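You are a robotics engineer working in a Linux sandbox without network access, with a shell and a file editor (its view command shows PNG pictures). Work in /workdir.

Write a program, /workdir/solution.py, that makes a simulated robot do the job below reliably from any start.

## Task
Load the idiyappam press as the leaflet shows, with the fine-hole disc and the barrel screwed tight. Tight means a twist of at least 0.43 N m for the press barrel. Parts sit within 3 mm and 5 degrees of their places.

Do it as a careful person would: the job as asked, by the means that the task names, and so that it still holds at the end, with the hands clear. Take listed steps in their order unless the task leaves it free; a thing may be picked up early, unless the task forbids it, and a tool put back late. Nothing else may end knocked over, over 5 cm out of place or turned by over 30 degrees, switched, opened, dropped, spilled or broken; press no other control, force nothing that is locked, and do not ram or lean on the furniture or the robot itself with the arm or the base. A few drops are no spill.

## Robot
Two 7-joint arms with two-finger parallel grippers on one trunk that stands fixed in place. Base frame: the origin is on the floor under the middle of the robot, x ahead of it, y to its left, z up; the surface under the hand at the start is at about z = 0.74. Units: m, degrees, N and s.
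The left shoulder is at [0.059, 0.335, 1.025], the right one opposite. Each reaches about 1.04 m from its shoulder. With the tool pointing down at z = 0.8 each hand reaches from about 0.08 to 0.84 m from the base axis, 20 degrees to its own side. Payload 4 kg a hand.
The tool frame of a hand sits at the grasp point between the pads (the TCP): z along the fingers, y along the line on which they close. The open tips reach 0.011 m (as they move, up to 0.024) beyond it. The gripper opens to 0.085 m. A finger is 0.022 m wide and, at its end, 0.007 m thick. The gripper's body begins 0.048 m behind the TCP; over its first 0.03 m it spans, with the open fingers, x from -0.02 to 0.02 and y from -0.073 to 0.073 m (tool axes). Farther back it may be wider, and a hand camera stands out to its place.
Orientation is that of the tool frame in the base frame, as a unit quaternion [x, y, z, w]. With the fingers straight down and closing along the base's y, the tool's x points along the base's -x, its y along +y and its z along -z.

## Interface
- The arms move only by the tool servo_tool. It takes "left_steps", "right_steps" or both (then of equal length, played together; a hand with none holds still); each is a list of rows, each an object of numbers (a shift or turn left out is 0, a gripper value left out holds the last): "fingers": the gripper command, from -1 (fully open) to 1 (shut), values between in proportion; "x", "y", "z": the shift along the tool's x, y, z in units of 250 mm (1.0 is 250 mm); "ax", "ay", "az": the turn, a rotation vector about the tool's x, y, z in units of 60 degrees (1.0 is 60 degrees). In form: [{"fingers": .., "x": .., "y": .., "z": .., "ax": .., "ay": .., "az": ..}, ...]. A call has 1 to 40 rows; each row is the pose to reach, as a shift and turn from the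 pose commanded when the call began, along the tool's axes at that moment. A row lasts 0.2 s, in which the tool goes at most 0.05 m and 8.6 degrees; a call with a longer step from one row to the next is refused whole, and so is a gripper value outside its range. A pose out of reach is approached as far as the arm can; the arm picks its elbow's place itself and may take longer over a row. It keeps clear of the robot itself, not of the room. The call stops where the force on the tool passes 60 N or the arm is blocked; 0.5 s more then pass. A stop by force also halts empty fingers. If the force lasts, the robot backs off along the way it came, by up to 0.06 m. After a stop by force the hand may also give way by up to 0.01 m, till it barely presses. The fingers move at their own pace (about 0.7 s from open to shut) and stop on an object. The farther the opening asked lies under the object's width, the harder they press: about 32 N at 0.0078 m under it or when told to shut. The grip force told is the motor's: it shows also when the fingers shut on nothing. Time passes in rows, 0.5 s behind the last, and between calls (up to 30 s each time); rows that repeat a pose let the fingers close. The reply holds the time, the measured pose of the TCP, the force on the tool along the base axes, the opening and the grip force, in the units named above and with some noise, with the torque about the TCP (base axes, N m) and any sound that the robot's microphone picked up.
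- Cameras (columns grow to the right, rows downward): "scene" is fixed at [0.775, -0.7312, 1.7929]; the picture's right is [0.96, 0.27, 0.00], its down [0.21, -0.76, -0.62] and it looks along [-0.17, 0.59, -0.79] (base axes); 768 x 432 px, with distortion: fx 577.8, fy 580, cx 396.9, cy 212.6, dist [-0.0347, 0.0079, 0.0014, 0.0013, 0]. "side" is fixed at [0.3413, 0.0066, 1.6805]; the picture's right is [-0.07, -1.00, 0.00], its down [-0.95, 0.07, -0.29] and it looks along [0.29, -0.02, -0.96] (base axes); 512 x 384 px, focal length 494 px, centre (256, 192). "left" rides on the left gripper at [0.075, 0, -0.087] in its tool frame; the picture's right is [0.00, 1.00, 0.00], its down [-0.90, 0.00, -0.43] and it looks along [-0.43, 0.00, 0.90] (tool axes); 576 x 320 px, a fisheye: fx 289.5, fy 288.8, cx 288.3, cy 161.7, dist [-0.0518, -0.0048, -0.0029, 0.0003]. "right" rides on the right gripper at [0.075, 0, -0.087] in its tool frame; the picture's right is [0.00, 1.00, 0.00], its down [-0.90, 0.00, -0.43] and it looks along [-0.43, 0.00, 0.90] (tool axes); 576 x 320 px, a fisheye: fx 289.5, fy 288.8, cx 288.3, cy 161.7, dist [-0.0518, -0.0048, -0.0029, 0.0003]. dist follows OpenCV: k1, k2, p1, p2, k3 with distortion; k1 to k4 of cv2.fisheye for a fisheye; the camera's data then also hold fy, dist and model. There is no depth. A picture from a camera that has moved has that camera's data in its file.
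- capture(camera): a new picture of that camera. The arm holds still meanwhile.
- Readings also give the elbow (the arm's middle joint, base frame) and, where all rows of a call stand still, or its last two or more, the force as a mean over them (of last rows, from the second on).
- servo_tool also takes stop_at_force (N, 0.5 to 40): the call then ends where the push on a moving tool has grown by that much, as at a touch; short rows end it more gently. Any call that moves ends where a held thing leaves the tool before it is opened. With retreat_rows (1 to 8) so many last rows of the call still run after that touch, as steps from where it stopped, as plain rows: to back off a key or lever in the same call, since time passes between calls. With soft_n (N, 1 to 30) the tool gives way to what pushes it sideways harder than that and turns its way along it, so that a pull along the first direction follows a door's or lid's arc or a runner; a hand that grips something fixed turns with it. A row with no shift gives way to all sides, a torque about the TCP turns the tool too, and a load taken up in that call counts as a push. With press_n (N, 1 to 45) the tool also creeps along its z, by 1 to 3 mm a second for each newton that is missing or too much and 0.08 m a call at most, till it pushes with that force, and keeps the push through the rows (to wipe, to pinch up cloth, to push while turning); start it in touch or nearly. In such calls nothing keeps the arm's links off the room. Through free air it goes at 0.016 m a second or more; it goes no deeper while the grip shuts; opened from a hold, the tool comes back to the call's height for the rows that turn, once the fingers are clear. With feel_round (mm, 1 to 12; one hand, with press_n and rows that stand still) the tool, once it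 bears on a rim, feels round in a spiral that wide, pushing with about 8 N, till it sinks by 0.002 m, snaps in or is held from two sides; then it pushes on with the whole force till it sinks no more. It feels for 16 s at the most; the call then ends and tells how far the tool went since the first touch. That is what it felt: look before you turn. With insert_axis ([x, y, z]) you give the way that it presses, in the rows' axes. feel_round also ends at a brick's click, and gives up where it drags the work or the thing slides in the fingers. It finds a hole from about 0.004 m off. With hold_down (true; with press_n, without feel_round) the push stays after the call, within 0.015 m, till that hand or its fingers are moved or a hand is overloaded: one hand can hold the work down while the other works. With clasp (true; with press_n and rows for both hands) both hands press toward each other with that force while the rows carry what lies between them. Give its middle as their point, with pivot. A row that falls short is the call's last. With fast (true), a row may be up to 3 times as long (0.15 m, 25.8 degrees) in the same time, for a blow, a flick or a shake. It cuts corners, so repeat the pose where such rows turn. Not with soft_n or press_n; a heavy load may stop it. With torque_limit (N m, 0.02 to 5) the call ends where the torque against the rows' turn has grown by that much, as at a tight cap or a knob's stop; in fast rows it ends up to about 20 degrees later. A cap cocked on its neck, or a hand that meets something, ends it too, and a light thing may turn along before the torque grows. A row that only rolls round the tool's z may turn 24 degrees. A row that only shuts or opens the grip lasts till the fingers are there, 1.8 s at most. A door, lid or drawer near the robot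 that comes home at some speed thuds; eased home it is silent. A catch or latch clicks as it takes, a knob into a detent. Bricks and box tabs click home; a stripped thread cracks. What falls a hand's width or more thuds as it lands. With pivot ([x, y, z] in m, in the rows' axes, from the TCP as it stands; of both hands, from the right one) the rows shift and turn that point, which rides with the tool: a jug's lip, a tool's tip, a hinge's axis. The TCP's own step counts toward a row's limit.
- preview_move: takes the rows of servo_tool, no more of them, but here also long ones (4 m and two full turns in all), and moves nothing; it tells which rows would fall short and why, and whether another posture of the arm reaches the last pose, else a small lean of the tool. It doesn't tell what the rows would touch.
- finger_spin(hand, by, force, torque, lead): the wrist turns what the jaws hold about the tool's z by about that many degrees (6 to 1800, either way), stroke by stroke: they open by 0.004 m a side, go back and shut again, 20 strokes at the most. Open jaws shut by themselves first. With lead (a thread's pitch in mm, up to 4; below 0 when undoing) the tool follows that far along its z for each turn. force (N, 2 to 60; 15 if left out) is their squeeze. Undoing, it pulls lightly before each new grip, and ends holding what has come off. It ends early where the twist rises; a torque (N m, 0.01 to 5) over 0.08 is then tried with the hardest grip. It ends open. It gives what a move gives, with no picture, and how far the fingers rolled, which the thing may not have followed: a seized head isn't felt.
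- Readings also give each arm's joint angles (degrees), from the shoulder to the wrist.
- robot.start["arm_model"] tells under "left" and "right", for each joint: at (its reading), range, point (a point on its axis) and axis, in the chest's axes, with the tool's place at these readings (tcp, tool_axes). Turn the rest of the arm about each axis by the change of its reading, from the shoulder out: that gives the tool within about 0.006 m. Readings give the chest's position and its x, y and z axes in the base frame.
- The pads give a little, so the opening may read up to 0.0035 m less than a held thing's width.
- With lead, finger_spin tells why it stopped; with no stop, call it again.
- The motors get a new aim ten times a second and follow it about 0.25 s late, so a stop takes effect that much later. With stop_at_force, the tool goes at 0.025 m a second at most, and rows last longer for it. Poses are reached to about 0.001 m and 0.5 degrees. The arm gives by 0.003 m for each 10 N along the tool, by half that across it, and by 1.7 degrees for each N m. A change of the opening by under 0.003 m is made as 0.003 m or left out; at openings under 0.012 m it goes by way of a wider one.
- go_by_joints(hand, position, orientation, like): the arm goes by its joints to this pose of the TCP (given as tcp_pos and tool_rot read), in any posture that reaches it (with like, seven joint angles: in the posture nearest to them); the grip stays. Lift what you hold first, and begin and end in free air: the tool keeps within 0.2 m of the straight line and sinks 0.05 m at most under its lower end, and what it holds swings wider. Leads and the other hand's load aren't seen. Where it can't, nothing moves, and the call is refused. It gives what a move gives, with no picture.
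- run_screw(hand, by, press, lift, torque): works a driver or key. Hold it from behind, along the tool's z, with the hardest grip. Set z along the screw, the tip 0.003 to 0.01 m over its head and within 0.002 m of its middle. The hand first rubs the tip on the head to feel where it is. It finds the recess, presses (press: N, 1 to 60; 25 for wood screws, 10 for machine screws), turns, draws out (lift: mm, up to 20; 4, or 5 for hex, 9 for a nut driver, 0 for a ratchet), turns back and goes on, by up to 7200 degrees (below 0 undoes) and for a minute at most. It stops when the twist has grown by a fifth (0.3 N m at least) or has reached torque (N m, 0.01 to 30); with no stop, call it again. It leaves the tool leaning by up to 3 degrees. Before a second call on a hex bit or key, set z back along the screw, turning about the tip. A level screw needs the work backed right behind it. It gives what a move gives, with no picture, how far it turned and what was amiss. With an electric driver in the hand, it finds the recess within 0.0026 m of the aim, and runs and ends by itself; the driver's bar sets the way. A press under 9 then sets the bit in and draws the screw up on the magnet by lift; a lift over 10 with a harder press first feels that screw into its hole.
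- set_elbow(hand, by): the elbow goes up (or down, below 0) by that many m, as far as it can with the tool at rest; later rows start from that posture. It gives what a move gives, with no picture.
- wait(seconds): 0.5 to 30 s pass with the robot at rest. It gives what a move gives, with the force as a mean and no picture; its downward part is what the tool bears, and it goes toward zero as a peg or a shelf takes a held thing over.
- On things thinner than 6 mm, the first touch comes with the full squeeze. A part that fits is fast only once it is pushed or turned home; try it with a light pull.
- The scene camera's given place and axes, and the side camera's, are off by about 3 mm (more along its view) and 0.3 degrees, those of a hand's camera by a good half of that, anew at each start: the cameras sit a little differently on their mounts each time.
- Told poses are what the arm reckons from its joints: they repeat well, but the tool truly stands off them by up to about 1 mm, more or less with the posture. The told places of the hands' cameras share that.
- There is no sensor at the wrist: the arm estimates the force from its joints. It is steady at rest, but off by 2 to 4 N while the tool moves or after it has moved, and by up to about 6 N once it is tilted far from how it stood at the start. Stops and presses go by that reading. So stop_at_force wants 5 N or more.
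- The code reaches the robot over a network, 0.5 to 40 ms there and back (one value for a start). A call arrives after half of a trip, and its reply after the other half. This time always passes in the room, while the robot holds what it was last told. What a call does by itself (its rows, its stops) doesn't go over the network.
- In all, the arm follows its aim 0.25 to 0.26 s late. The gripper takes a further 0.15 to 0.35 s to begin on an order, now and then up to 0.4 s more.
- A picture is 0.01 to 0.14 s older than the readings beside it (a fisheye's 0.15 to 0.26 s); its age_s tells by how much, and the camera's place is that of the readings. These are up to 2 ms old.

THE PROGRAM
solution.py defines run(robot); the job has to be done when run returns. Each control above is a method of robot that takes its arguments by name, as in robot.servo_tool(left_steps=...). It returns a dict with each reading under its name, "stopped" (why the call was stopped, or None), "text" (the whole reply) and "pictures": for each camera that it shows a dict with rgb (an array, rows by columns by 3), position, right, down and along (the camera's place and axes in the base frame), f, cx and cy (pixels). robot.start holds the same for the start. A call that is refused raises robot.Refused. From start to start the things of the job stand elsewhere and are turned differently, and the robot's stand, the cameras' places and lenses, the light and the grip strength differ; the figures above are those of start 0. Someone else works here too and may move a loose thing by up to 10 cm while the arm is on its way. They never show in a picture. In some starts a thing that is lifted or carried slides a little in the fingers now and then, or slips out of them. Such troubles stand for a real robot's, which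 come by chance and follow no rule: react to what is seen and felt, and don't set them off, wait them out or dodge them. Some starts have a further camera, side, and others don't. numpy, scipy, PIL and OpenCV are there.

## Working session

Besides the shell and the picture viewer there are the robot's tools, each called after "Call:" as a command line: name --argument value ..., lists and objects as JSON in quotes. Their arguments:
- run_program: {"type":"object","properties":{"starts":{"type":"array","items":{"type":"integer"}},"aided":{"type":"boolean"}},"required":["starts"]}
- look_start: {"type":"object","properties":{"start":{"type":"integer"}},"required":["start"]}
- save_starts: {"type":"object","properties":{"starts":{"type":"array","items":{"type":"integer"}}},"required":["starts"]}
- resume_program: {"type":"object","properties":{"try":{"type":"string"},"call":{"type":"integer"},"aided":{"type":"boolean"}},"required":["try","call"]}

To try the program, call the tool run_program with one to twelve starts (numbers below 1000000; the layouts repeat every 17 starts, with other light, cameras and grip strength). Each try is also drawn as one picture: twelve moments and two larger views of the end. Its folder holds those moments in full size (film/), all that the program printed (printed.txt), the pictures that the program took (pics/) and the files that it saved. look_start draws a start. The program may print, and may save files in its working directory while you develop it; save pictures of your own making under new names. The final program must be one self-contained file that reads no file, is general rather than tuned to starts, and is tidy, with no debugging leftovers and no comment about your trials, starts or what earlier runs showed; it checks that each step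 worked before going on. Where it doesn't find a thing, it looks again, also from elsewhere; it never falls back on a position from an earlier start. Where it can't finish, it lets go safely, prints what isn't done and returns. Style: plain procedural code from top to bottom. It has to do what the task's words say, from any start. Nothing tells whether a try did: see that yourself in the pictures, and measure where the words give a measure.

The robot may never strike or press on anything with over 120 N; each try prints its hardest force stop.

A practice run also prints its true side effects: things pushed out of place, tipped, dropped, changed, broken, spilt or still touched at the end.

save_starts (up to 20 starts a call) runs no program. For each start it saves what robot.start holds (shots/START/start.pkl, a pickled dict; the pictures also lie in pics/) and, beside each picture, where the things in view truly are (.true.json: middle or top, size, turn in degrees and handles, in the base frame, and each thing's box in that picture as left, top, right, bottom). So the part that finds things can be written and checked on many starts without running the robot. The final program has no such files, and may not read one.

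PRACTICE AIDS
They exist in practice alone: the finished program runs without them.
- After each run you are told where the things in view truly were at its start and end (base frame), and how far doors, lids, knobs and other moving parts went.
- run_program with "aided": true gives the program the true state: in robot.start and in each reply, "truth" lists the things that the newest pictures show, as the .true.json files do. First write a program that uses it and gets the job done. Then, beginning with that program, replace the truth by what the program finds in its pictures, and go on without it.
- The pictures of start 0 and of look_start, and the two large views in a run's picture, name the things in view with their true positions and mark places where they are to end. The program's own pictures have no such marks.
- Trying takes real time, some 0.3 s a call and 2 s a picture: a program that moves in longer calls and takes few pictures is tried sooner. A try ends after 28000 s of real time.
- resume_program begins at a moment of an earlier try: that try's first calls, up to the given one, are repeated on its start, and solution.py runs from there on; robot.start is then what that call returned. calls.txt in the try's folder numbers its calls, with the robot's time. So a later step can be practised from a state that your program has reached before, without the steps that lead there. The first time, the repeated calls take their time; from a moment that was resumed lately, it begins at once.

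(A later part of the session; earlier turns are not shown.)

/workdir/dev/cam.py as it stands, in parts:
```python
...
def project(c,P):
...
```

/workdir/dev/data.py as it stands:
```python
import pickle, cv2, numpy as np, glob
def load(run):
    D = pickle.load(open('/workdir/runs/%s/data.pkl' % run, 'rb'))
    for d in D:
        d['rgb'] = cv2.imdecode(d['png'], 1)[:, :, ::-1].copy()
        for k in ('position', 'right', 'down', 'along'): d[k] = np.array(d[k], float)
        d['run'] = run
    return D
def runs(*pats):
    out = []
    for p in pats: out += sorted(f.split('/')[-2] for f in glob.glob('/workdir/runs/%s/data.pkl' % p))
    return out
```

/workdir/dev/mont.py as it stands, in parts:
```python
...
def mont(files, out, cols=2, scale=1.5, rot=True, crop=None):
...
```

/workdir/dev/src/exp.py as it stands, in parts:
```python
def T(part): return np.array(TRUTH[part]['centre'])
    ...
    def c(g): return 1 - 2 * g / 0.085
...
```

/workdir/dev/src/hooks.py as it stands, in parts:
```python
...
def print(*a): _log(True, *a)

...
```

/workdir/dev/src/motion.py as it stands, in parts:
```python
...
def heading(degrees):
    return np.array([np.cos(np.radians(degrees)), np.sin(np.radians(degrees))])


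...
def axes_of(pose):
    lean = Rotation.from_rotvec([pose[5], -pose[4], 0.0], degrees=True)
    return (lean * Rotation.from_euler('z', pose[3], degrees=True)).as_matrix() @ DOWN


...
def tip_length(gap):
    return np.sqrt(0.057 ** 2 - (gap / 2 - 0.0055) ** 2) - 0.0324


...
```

View /workdir/v/a.png

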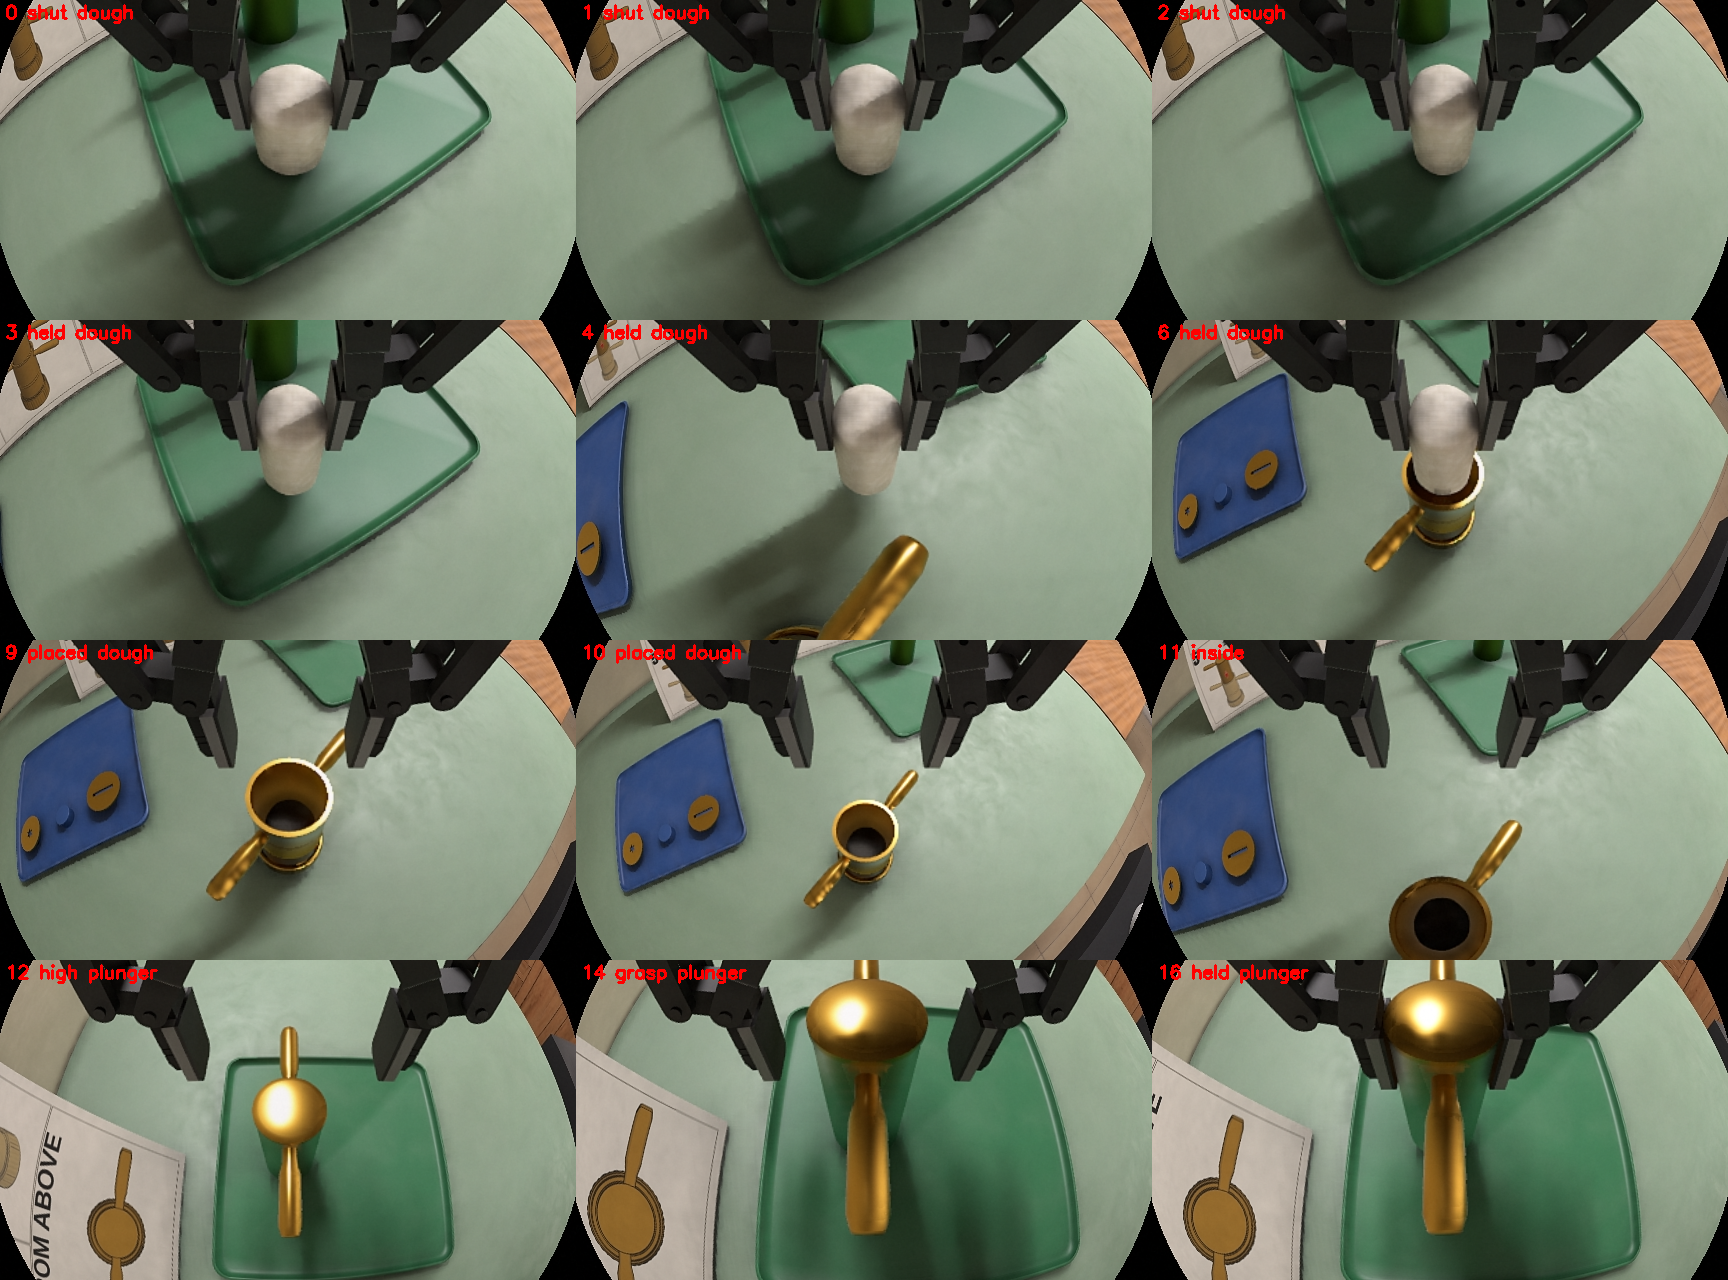

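View /workdir/v/b.png

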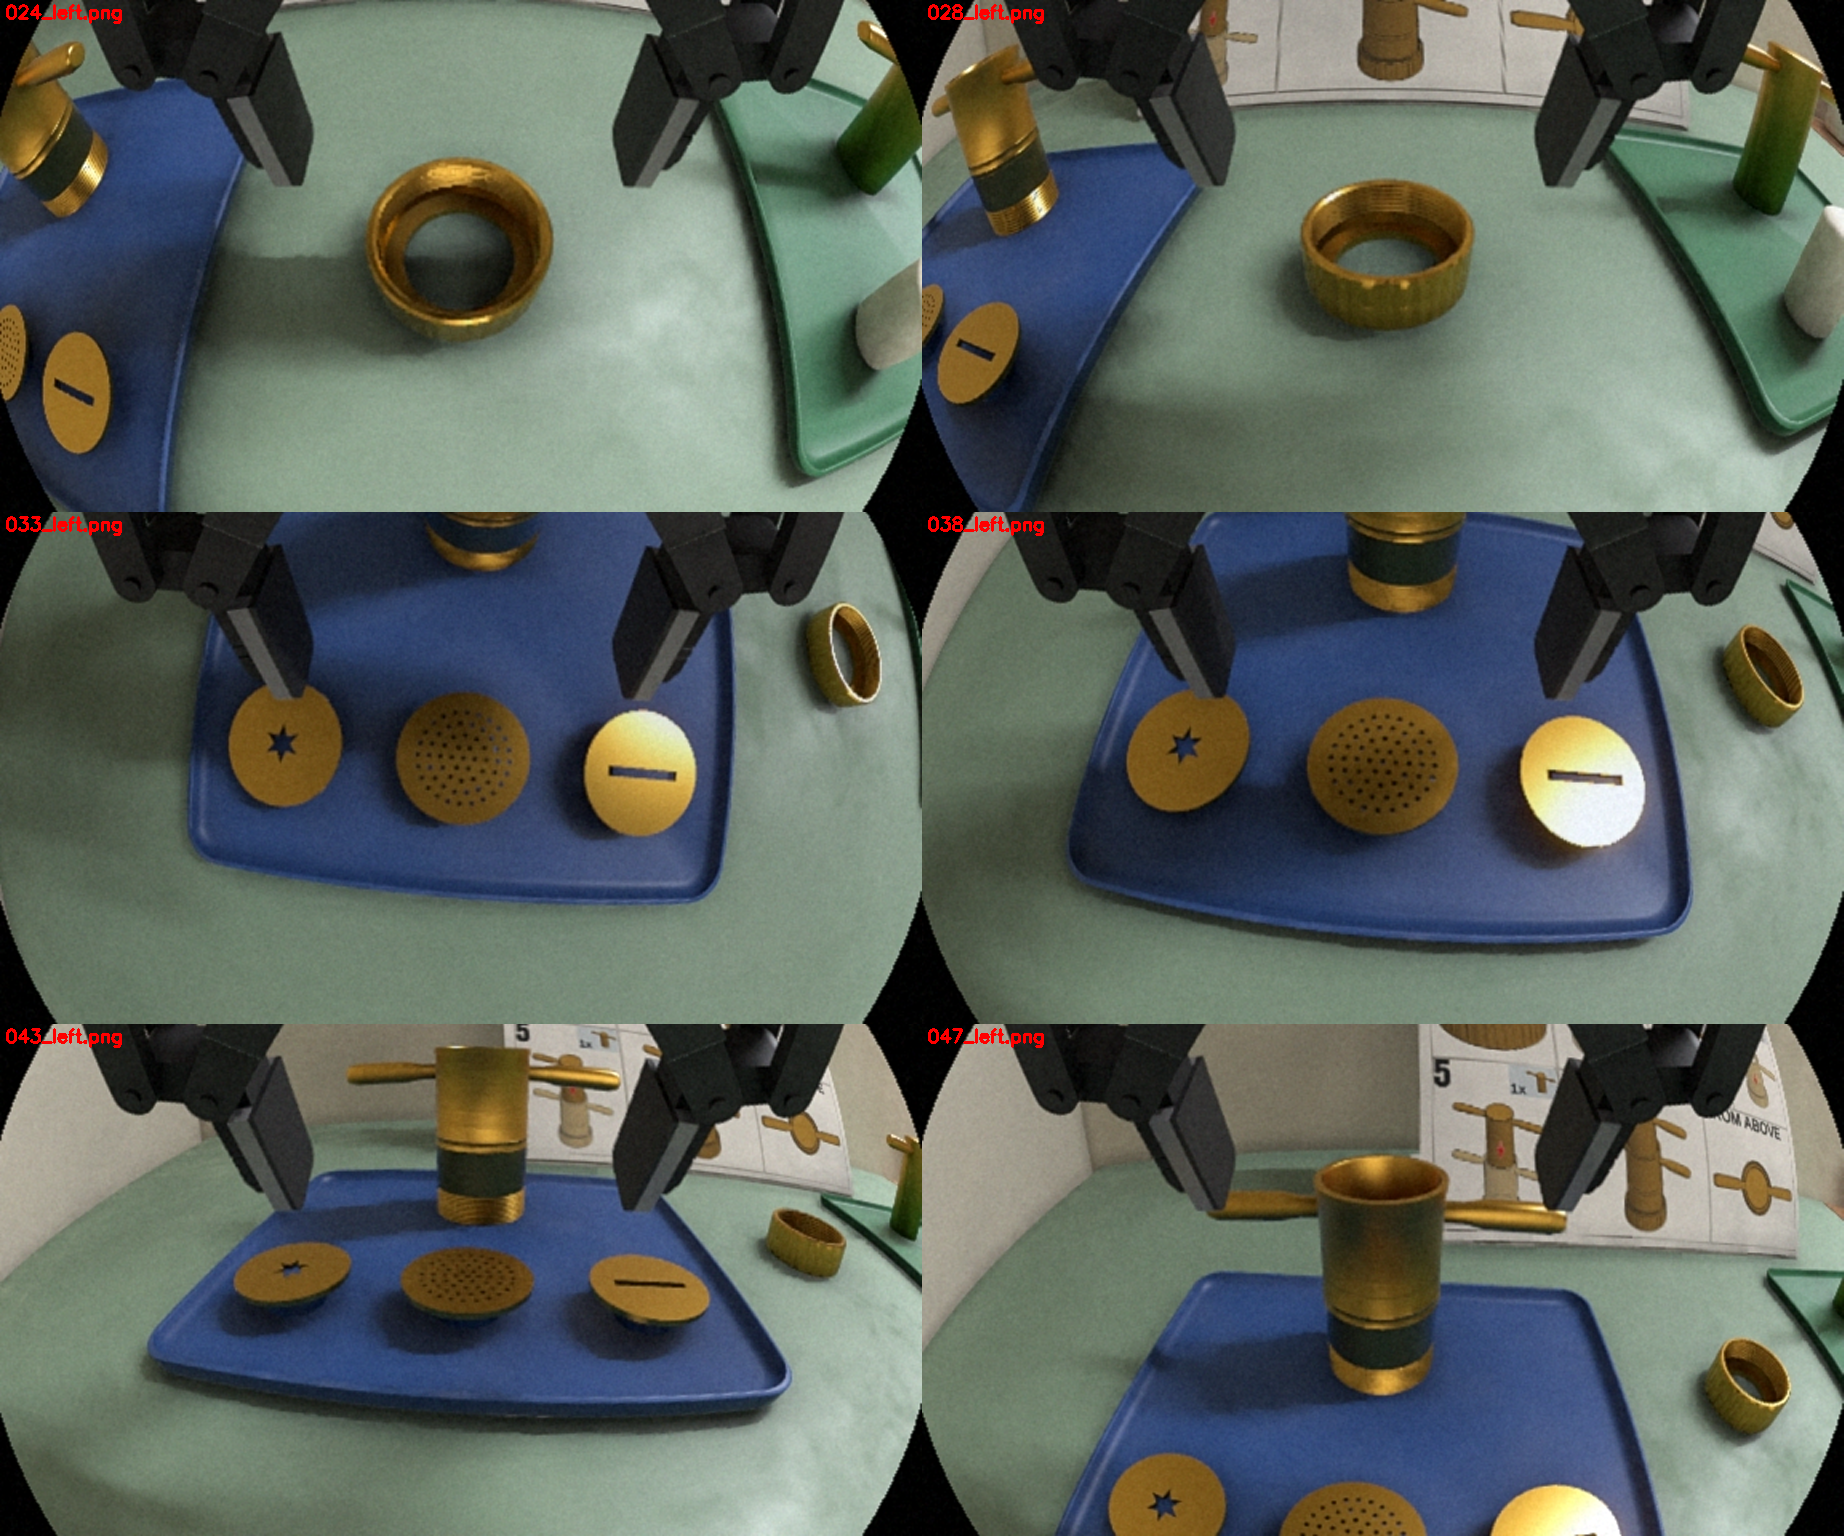

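```bash
cd /workdir/dev; cat > sheet.py <<'E'
import data, mont, numpy as np, cv2, sys
def sheet(D, idx, out, cols=3, scale=1.0):
    ims=[]
    for i in idx:
        im=D[i]['rgb'][::-1,::-1,::-1].copy(); cv2.putText(im,'%d %s'%(i,D[i]['tag']),(5,18),0,0.6,(0,0,255),2); ims.append(im)
    mont.mont(ims,out,cols,scale,False)
if __name__=='__main__':
    D=data.load(sys.argv[1])
    if len(sys.argv)==2:
        print(' | '.join('%d %s %s z%.3f'%(i,d['hand'][0],d['tag'],d['pose'][2]) for i,d in enumerate(D)))
    else: sheet(D,[int(a) for a in sys.argv[3:]],'../v/'+sys.argv[2]+'.png')
E
python sheet.py 018_start7; python sheet.py 018_start7 a 0 1 2 3 4 6 9 10 11 14 16 18 20 23 27
```

```text
0 l survey z1.000 | 1 r survey z1.000 | 2 r high ring z0.890 | 3 r hover ring z0.797 | 4 r grasp ring z0.763 | 5 r shut ring z0.764 | 6 r held ring z0.785 | 7 r held ring z0.785 | 8 r placed ring z0.804 | 9 l high disc z0.889 | 10 l hover disc z0.794 | 11 l grasp disc z0.774 | 12 l shut disc z0.775 | 13 l held disc z0.797 | 14 l held disc z0.796 | 15 l held disc z0.791 | 16 l down disc z0.784 | 17 l placed disc z0.804 | 18 l high barrel z0.899 | 19 l hover barrel z0.874 | 20 l grasp barrel z0.822 | 21 l shut barrel z0.822 | 22 l held barrel z0.852 | 23 l held barrel z0.853 | 24 l held barrel z0.849 | 25 l down barrel z0.831 | 26 l stroke z0.875 | 27 l stroke z0.875 | 28 l stroke z0.900 | 29 r high dough z0.891 | 30 r hover dough z0.832 | 31 r grasp dough z0.802 | 32 r shut dough z0.802 | 33 r held dough z0.821 | 34 r held dough z0.821 | 35 r held dough z0.918 | 36 r held dough z0.918 | 37 r held dough z0.913 | 38 r down dough z0.874 | 39 r placed dough z0.914 | 40 r inside z0.901 | 41 r high plunger z0.907 | 42 r hover plunger z0.882 | 43 r grasp plunger z0.830 | 44 r shut plunger z0.830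 | 45 r held plunger z0.849 | 46 r held plunger z0.849 | 47 r held plunger z0.949 | 48 r held plunger z0.950 | 49 r held plunger z0.942 | 50 r down plunger z0.884 | 51 r placed plunger z0.945
```

View /workdir/v/a.png

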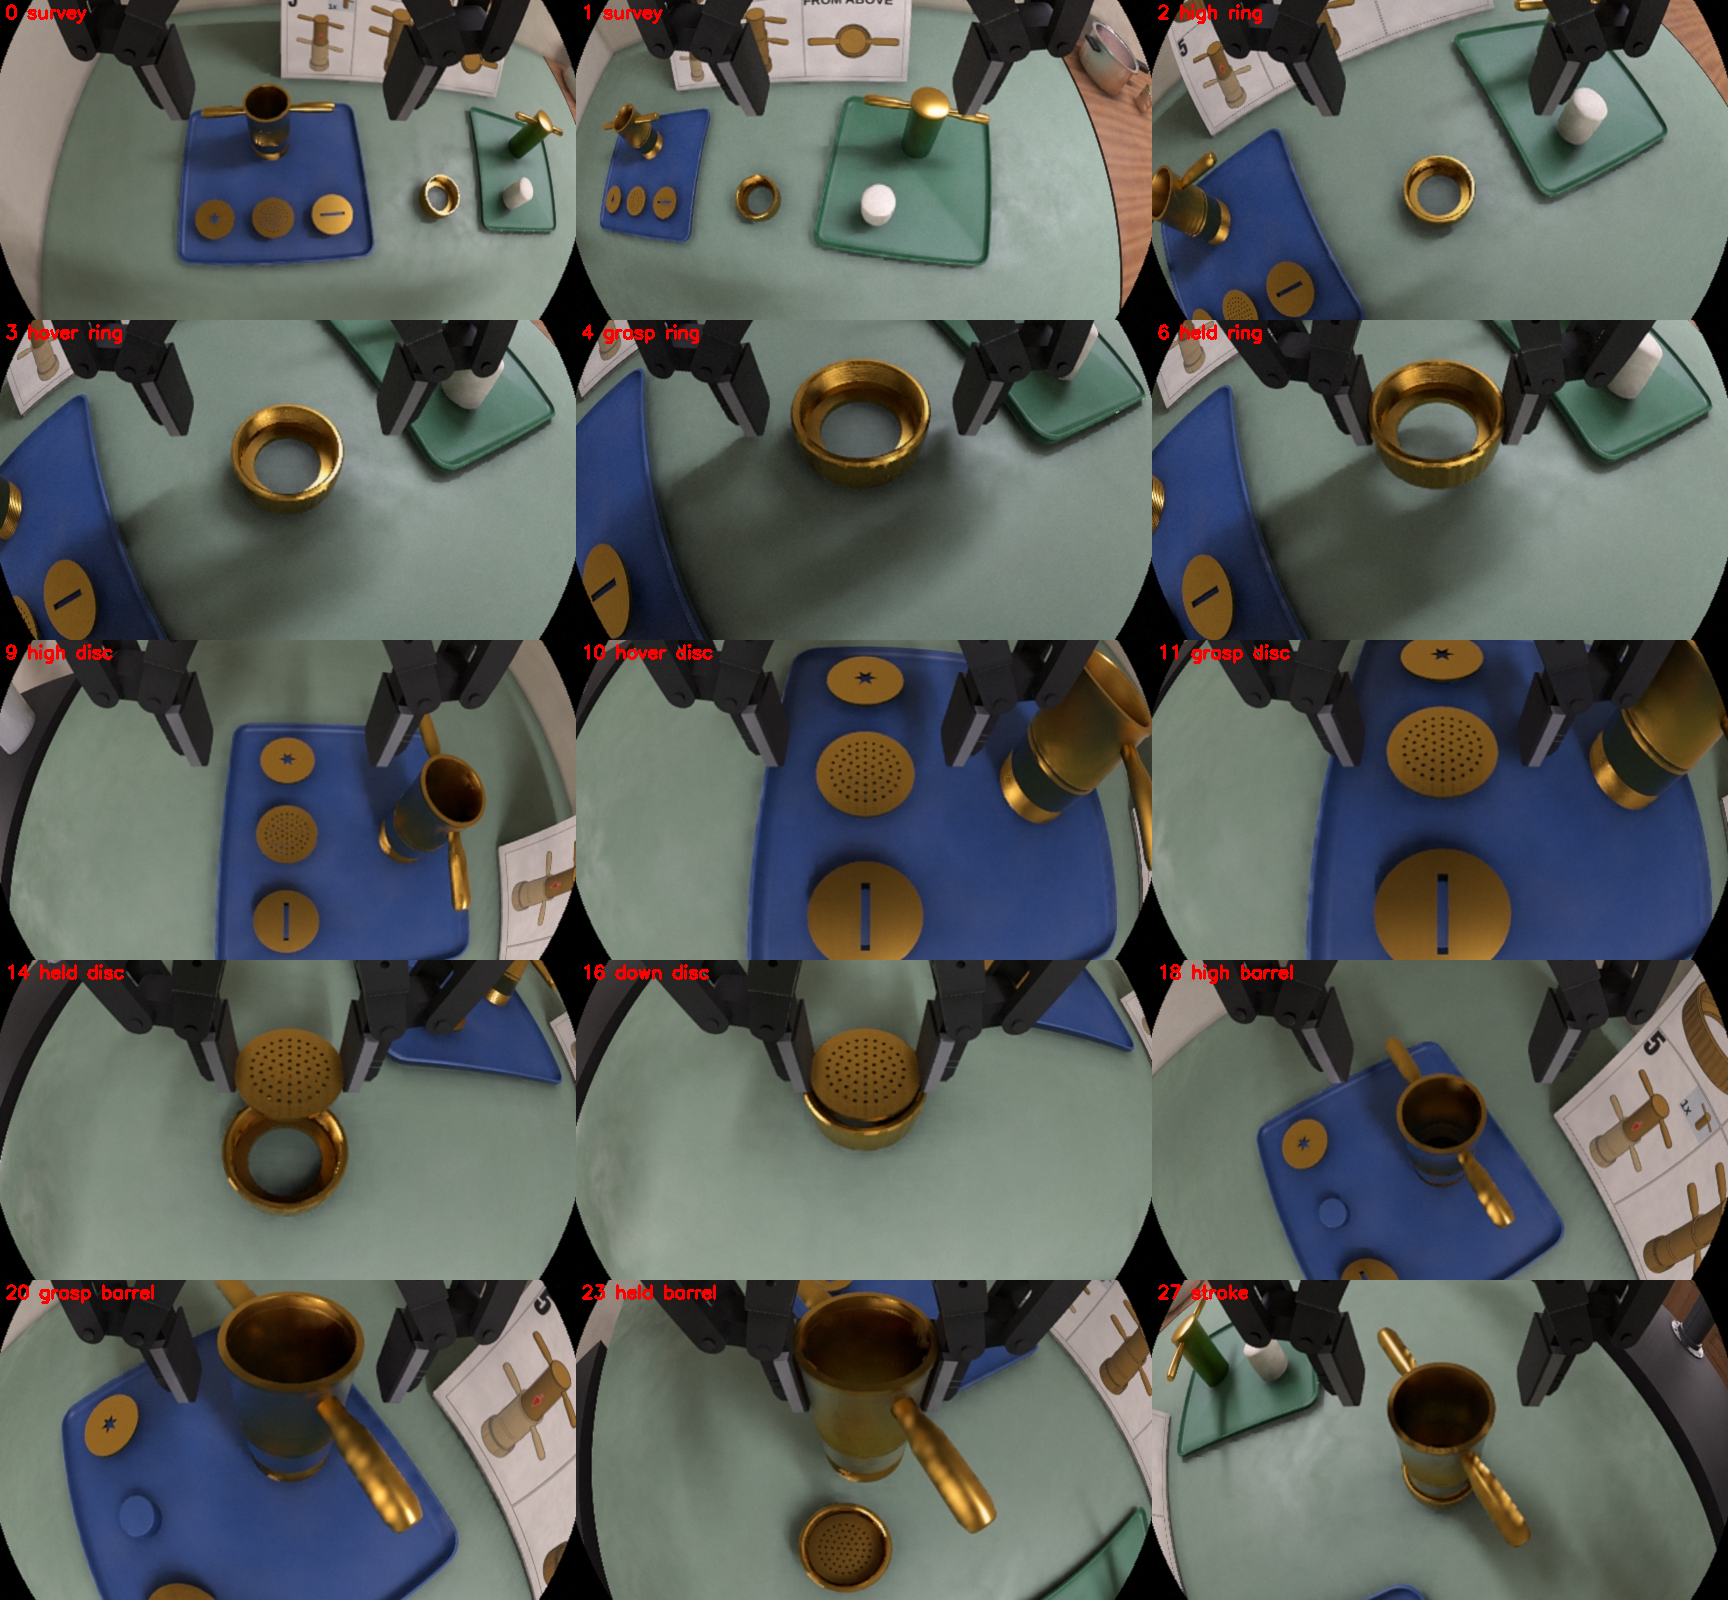

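```bash
cd /workdir/dev; cat > f1.py <<'E'
import data, cam, mont, numpy as np, cv2
np.set_printoptions(suppress=True, precision=2, linewidth=200)
def table(d):
    X,Y=np.meshgrid(np.linspace(.40,.47,8),np.linspace(-.1,.1,20)+d['pose'][1])
    uv=cam.project(d,np.stack([X,Y,X*0+.74],-1)).reshape(-1,2).round().astype(int)
    ok=(uv[:,0]>=0)&(uv[:,0]<576)&(uv[:,1]>=0)&(uv[:,1]<320)
    return np.median(d['rgb'][uv[ok,1],uv[ok,0]],0),ok.mean()
ims=[]
for r in data.runs('014*','017*','018*'):
    D=data.load(r); print(r,[table(D[k]) for k in (0,1)])
for r,idx in (('018_start7',(23,46,48,34)),('017_start2',(23,46,48,34))):
    D=data.load(r); T={D[k]['hand']:table(D[k])[0] for k in (0,1)}
    for i in idx:
        d=D[i]; x=d['rgb'].astype(np.float32)*(128/T[d['hand']]).astype(np.float32)
        L=np.log(cv2.GaussianBlur(x,(0,0),0.7)+10)
        gold=L[...,0]-L[...,2]; green=L[...,1]-(L[...,0]+L[...,2])/2; br=L.mean(-1)
        row=[d['rgb'][:,:,::-1]]+[np.repeat(np.clip(f,0,255).astype(np.uint8)[...,None],3,2) for f in (128+gold*90,128-green*300)]
        ims.append(np.vstack([im[::-1,::-1][:300,180:420] for im in row]))
mont.mont(ims,'../v/a.png',8,1.0,False)
E
python f1.py
```

```text
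014_start0 [(array([110., 127., 107.]), np.float64(0.55)), (array([140.5, 156.5, 135. ]), np.float64(0.6))]
017_start1 [(array([122., 139., 123.]), np.float64(0.575)), (array([198.5, 217.5, 196. ]), np.float64(0.625))]
017_start10 [(array([108. , 120. , 100.5]), np.float64(0.6)), (array([150., 164., 140.]), np.float64(0.6))]
017_start14 [(array([125., 141., 119.]), np.float64(0.5875)), (array([152. , 169. , 149.5]), np.float64(0.625))]
017_start2 [(array([114., 139., 126.]), np.float64(0.59375)), (array([155. , 181. , 169.5]), np.float64(0.625))]
017_start3 [(array([121. , 146.5, 135. ]), np.float64(0.5875)), (array([155., 199., 197.]), np.float64(0.56875))]
017_start4 [(array([ 96. , 109.5,  96. ]), np.float64(0.625)), (array([136.5, 152. , 126. ]), np.float64(0.6125))]
018_start10 [(array([108., 120., 100.]), np.float64(0.6)), (array([150. , 164. , 140.5]), np.float64(0.6))]
018_start11 [(array([144., 159., 133.]), np.float64(0.6)), (array([169., 190., 165.]), np.float64(0.5875))]
018_start12 [(array([108. , 124.5, 106. ]), np.float64(0.6)), (array([130. , 147.5, 131. ]), np.float64(0.5875))]
018_start13 [(array([119.5, 134. , 114. ]), np.float64(0.625)), (array([145. , 159.5, 138. ]), np.float64(0.6125))]
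018_start15 [(array([146. , 168.5, 146.5]), np.float64(0.5625)), (array([222., 236., 198.]), np.float64(0.5875))]
018_start16 [(array([117., 131., 108.]), np.float64(0.625)), (array([137. , 159.5, 144. ]), np.float64(0.625))]
018_start21 [(array([154., 156., 120.]), np.float64(0.575)), (array([180., 199., 164.]), np.float64(0.5875))]
018_start5 [(array([114.5, 114. ,  89.5]), np.float64(0.55)), (array([204., 221., 183.]), np.float64(0.58125))]
018_start6 [(array([104., 119., 104.]), np.float64(0.5875)), (array([142., 170., 158.]), np.float64(0.5875))]
018_start7 [(array([104., 114., 101.]), np.float64(0.5875)), (array([134.5, 148. , 139. ]), np.float64(0.5625))]
018_start8 [(array([ 90. , 102.5,  86. ]), np.float64(0.625)), (array([140., 152., 129.]), np.float64(0.625))]
018_start9 [(array([113. , 123.5, 109. ]), np.float64(0.625)), (array([133., 153., 142.]), np.float64(0.6))]
```

View /workdir/v/a.png

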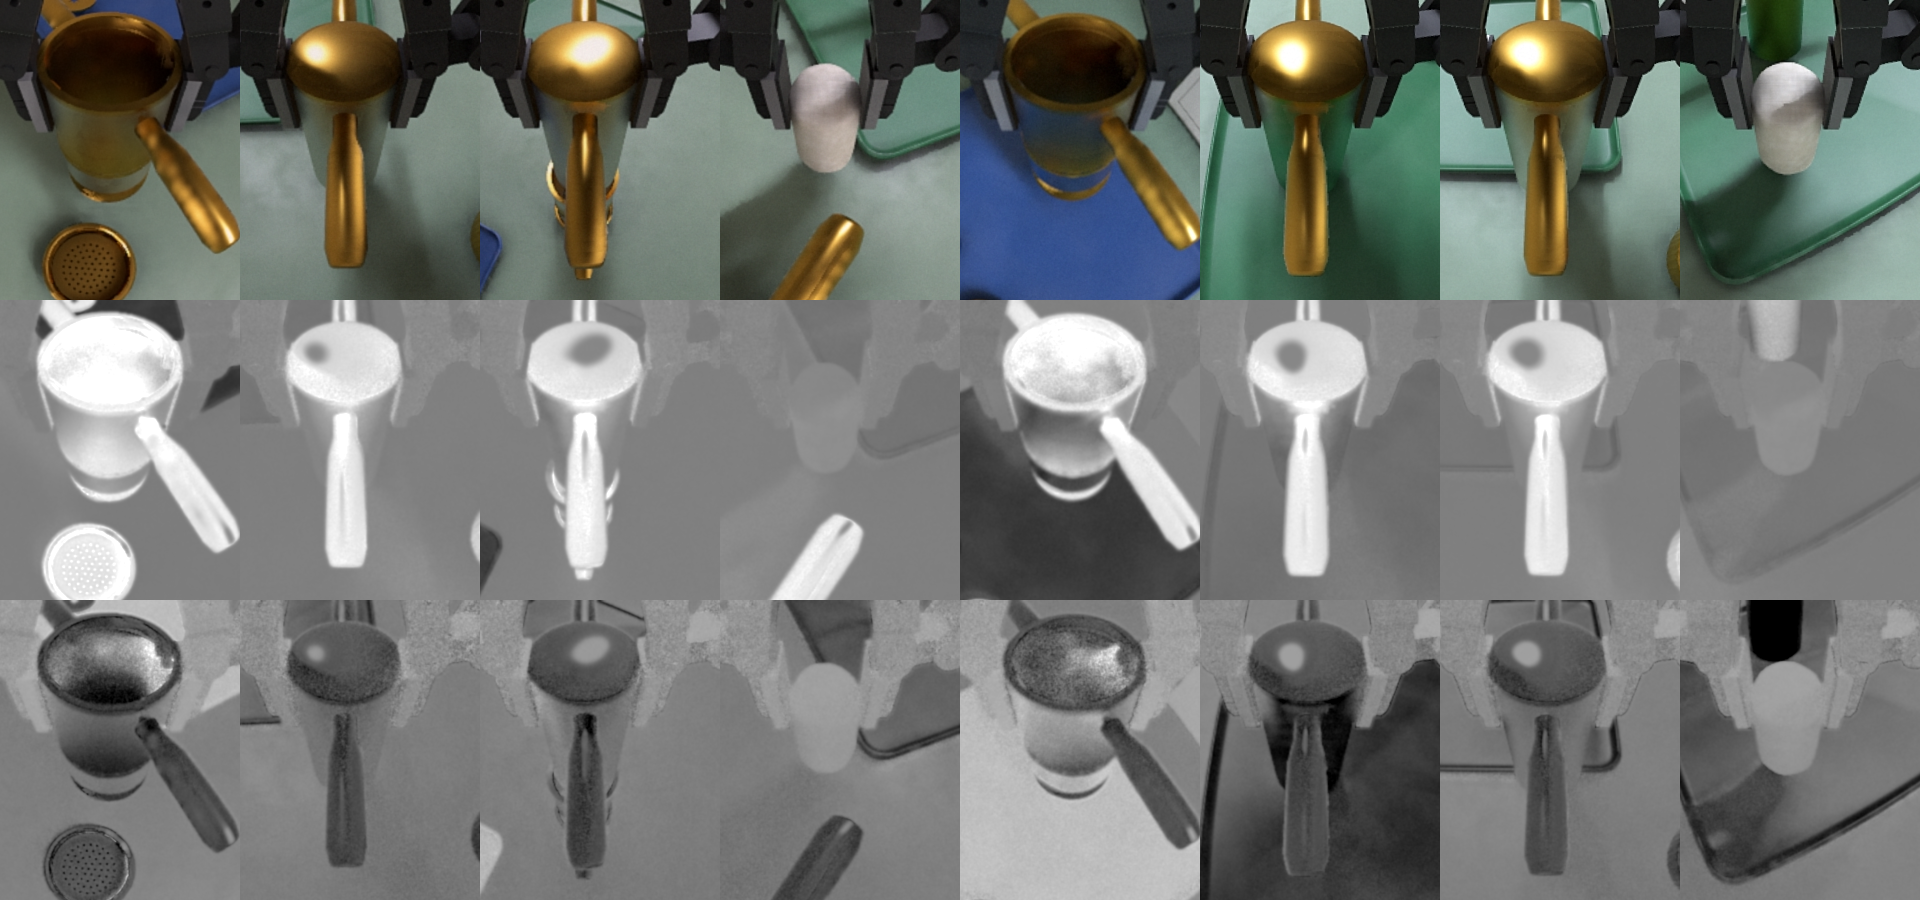

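```bash
cd /workdir/dev; cat > f2.py <<'E'
import data, cam, mont, numpy as np, cv2, sys
sys.path.insert(0,'src'); from motion import *
D=data.load('018_start7')
ims=[]
for i,part,dz in ((23,'barrel',0.011),(46,'plunger',0.011),(41,'plunger',0.011),(27,'barrel',0.011)):
    d=D[i]; t=d['all_truth'][part]; c=np.array(t['centre']); z=t['foot_top_z'][1]-dz
    u=heading(t['yaw']); v=heading(t['yaw']+90)
    A,B=np.meshgrid(np.arange(-.085,.085,.0001),np.arange(-.015,.015,.0001))
    P=np.dstack([c[0]+A*u[0]+B*v[0],c[1]+A*u[1]+B*v[1],A*0+z])
    uv=cam.project(d,P).astype(np.float32)
    im=cv2.remap(d['rgb'][:,:,::-1].copy(),uv[...,0],uv[...,1],cv2.INTER_CUBIC)
    for k in range(0,1700,50): cv2.line(im,(k,0),(k,15 if (k-850)%100 else 40),(0,0,255),1)
    for k in (100,150,200): cv2.line(im,(0,k),(1700,k),(255,0,255),1)
    ims.append(im)
cv2.imwrite('../v/a.png',np.vstack(ims))
def hull(d,lo,hi):
    g=np.stack(np.meshgrid(*[np.linspace(a,b,4) for a,b in zip(lo,hi)]),-1).reshape(-1,3)
    P=d['pose'][:3]+g@axes_of(d['pose']).T
    return cv2.convexHull(cam.project(d,P).round().astype(np.int32))
ims=[]
for i in (0,10,14,23,34,46):
    d=D[i]; im=cv2.resize(np.clip(d['rgb'][:,:,::-1]*1.6,0,255).astype(np.uint8),None,fx=1,fy=1); g=d['gap']/2; tip=tip_length(d['gap'])
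    for s in (-1,1):
        cv2.polylines(im,[hull(d,(-.011,s*g,tip-.038),(.011,s*(g+.008),tip))],True,(0,0,255))
        cv2.polylines(im,[hull(d,(-.018,s*(g-.004),tip-.075),(.018,s*(g+.03),tip-.040))],True,(0,255,255))
    ims.append(im)
mont.mont(ims,'../v/b.png',3,1.1,True)
E
python f2.py
```

```text
(no output)
```

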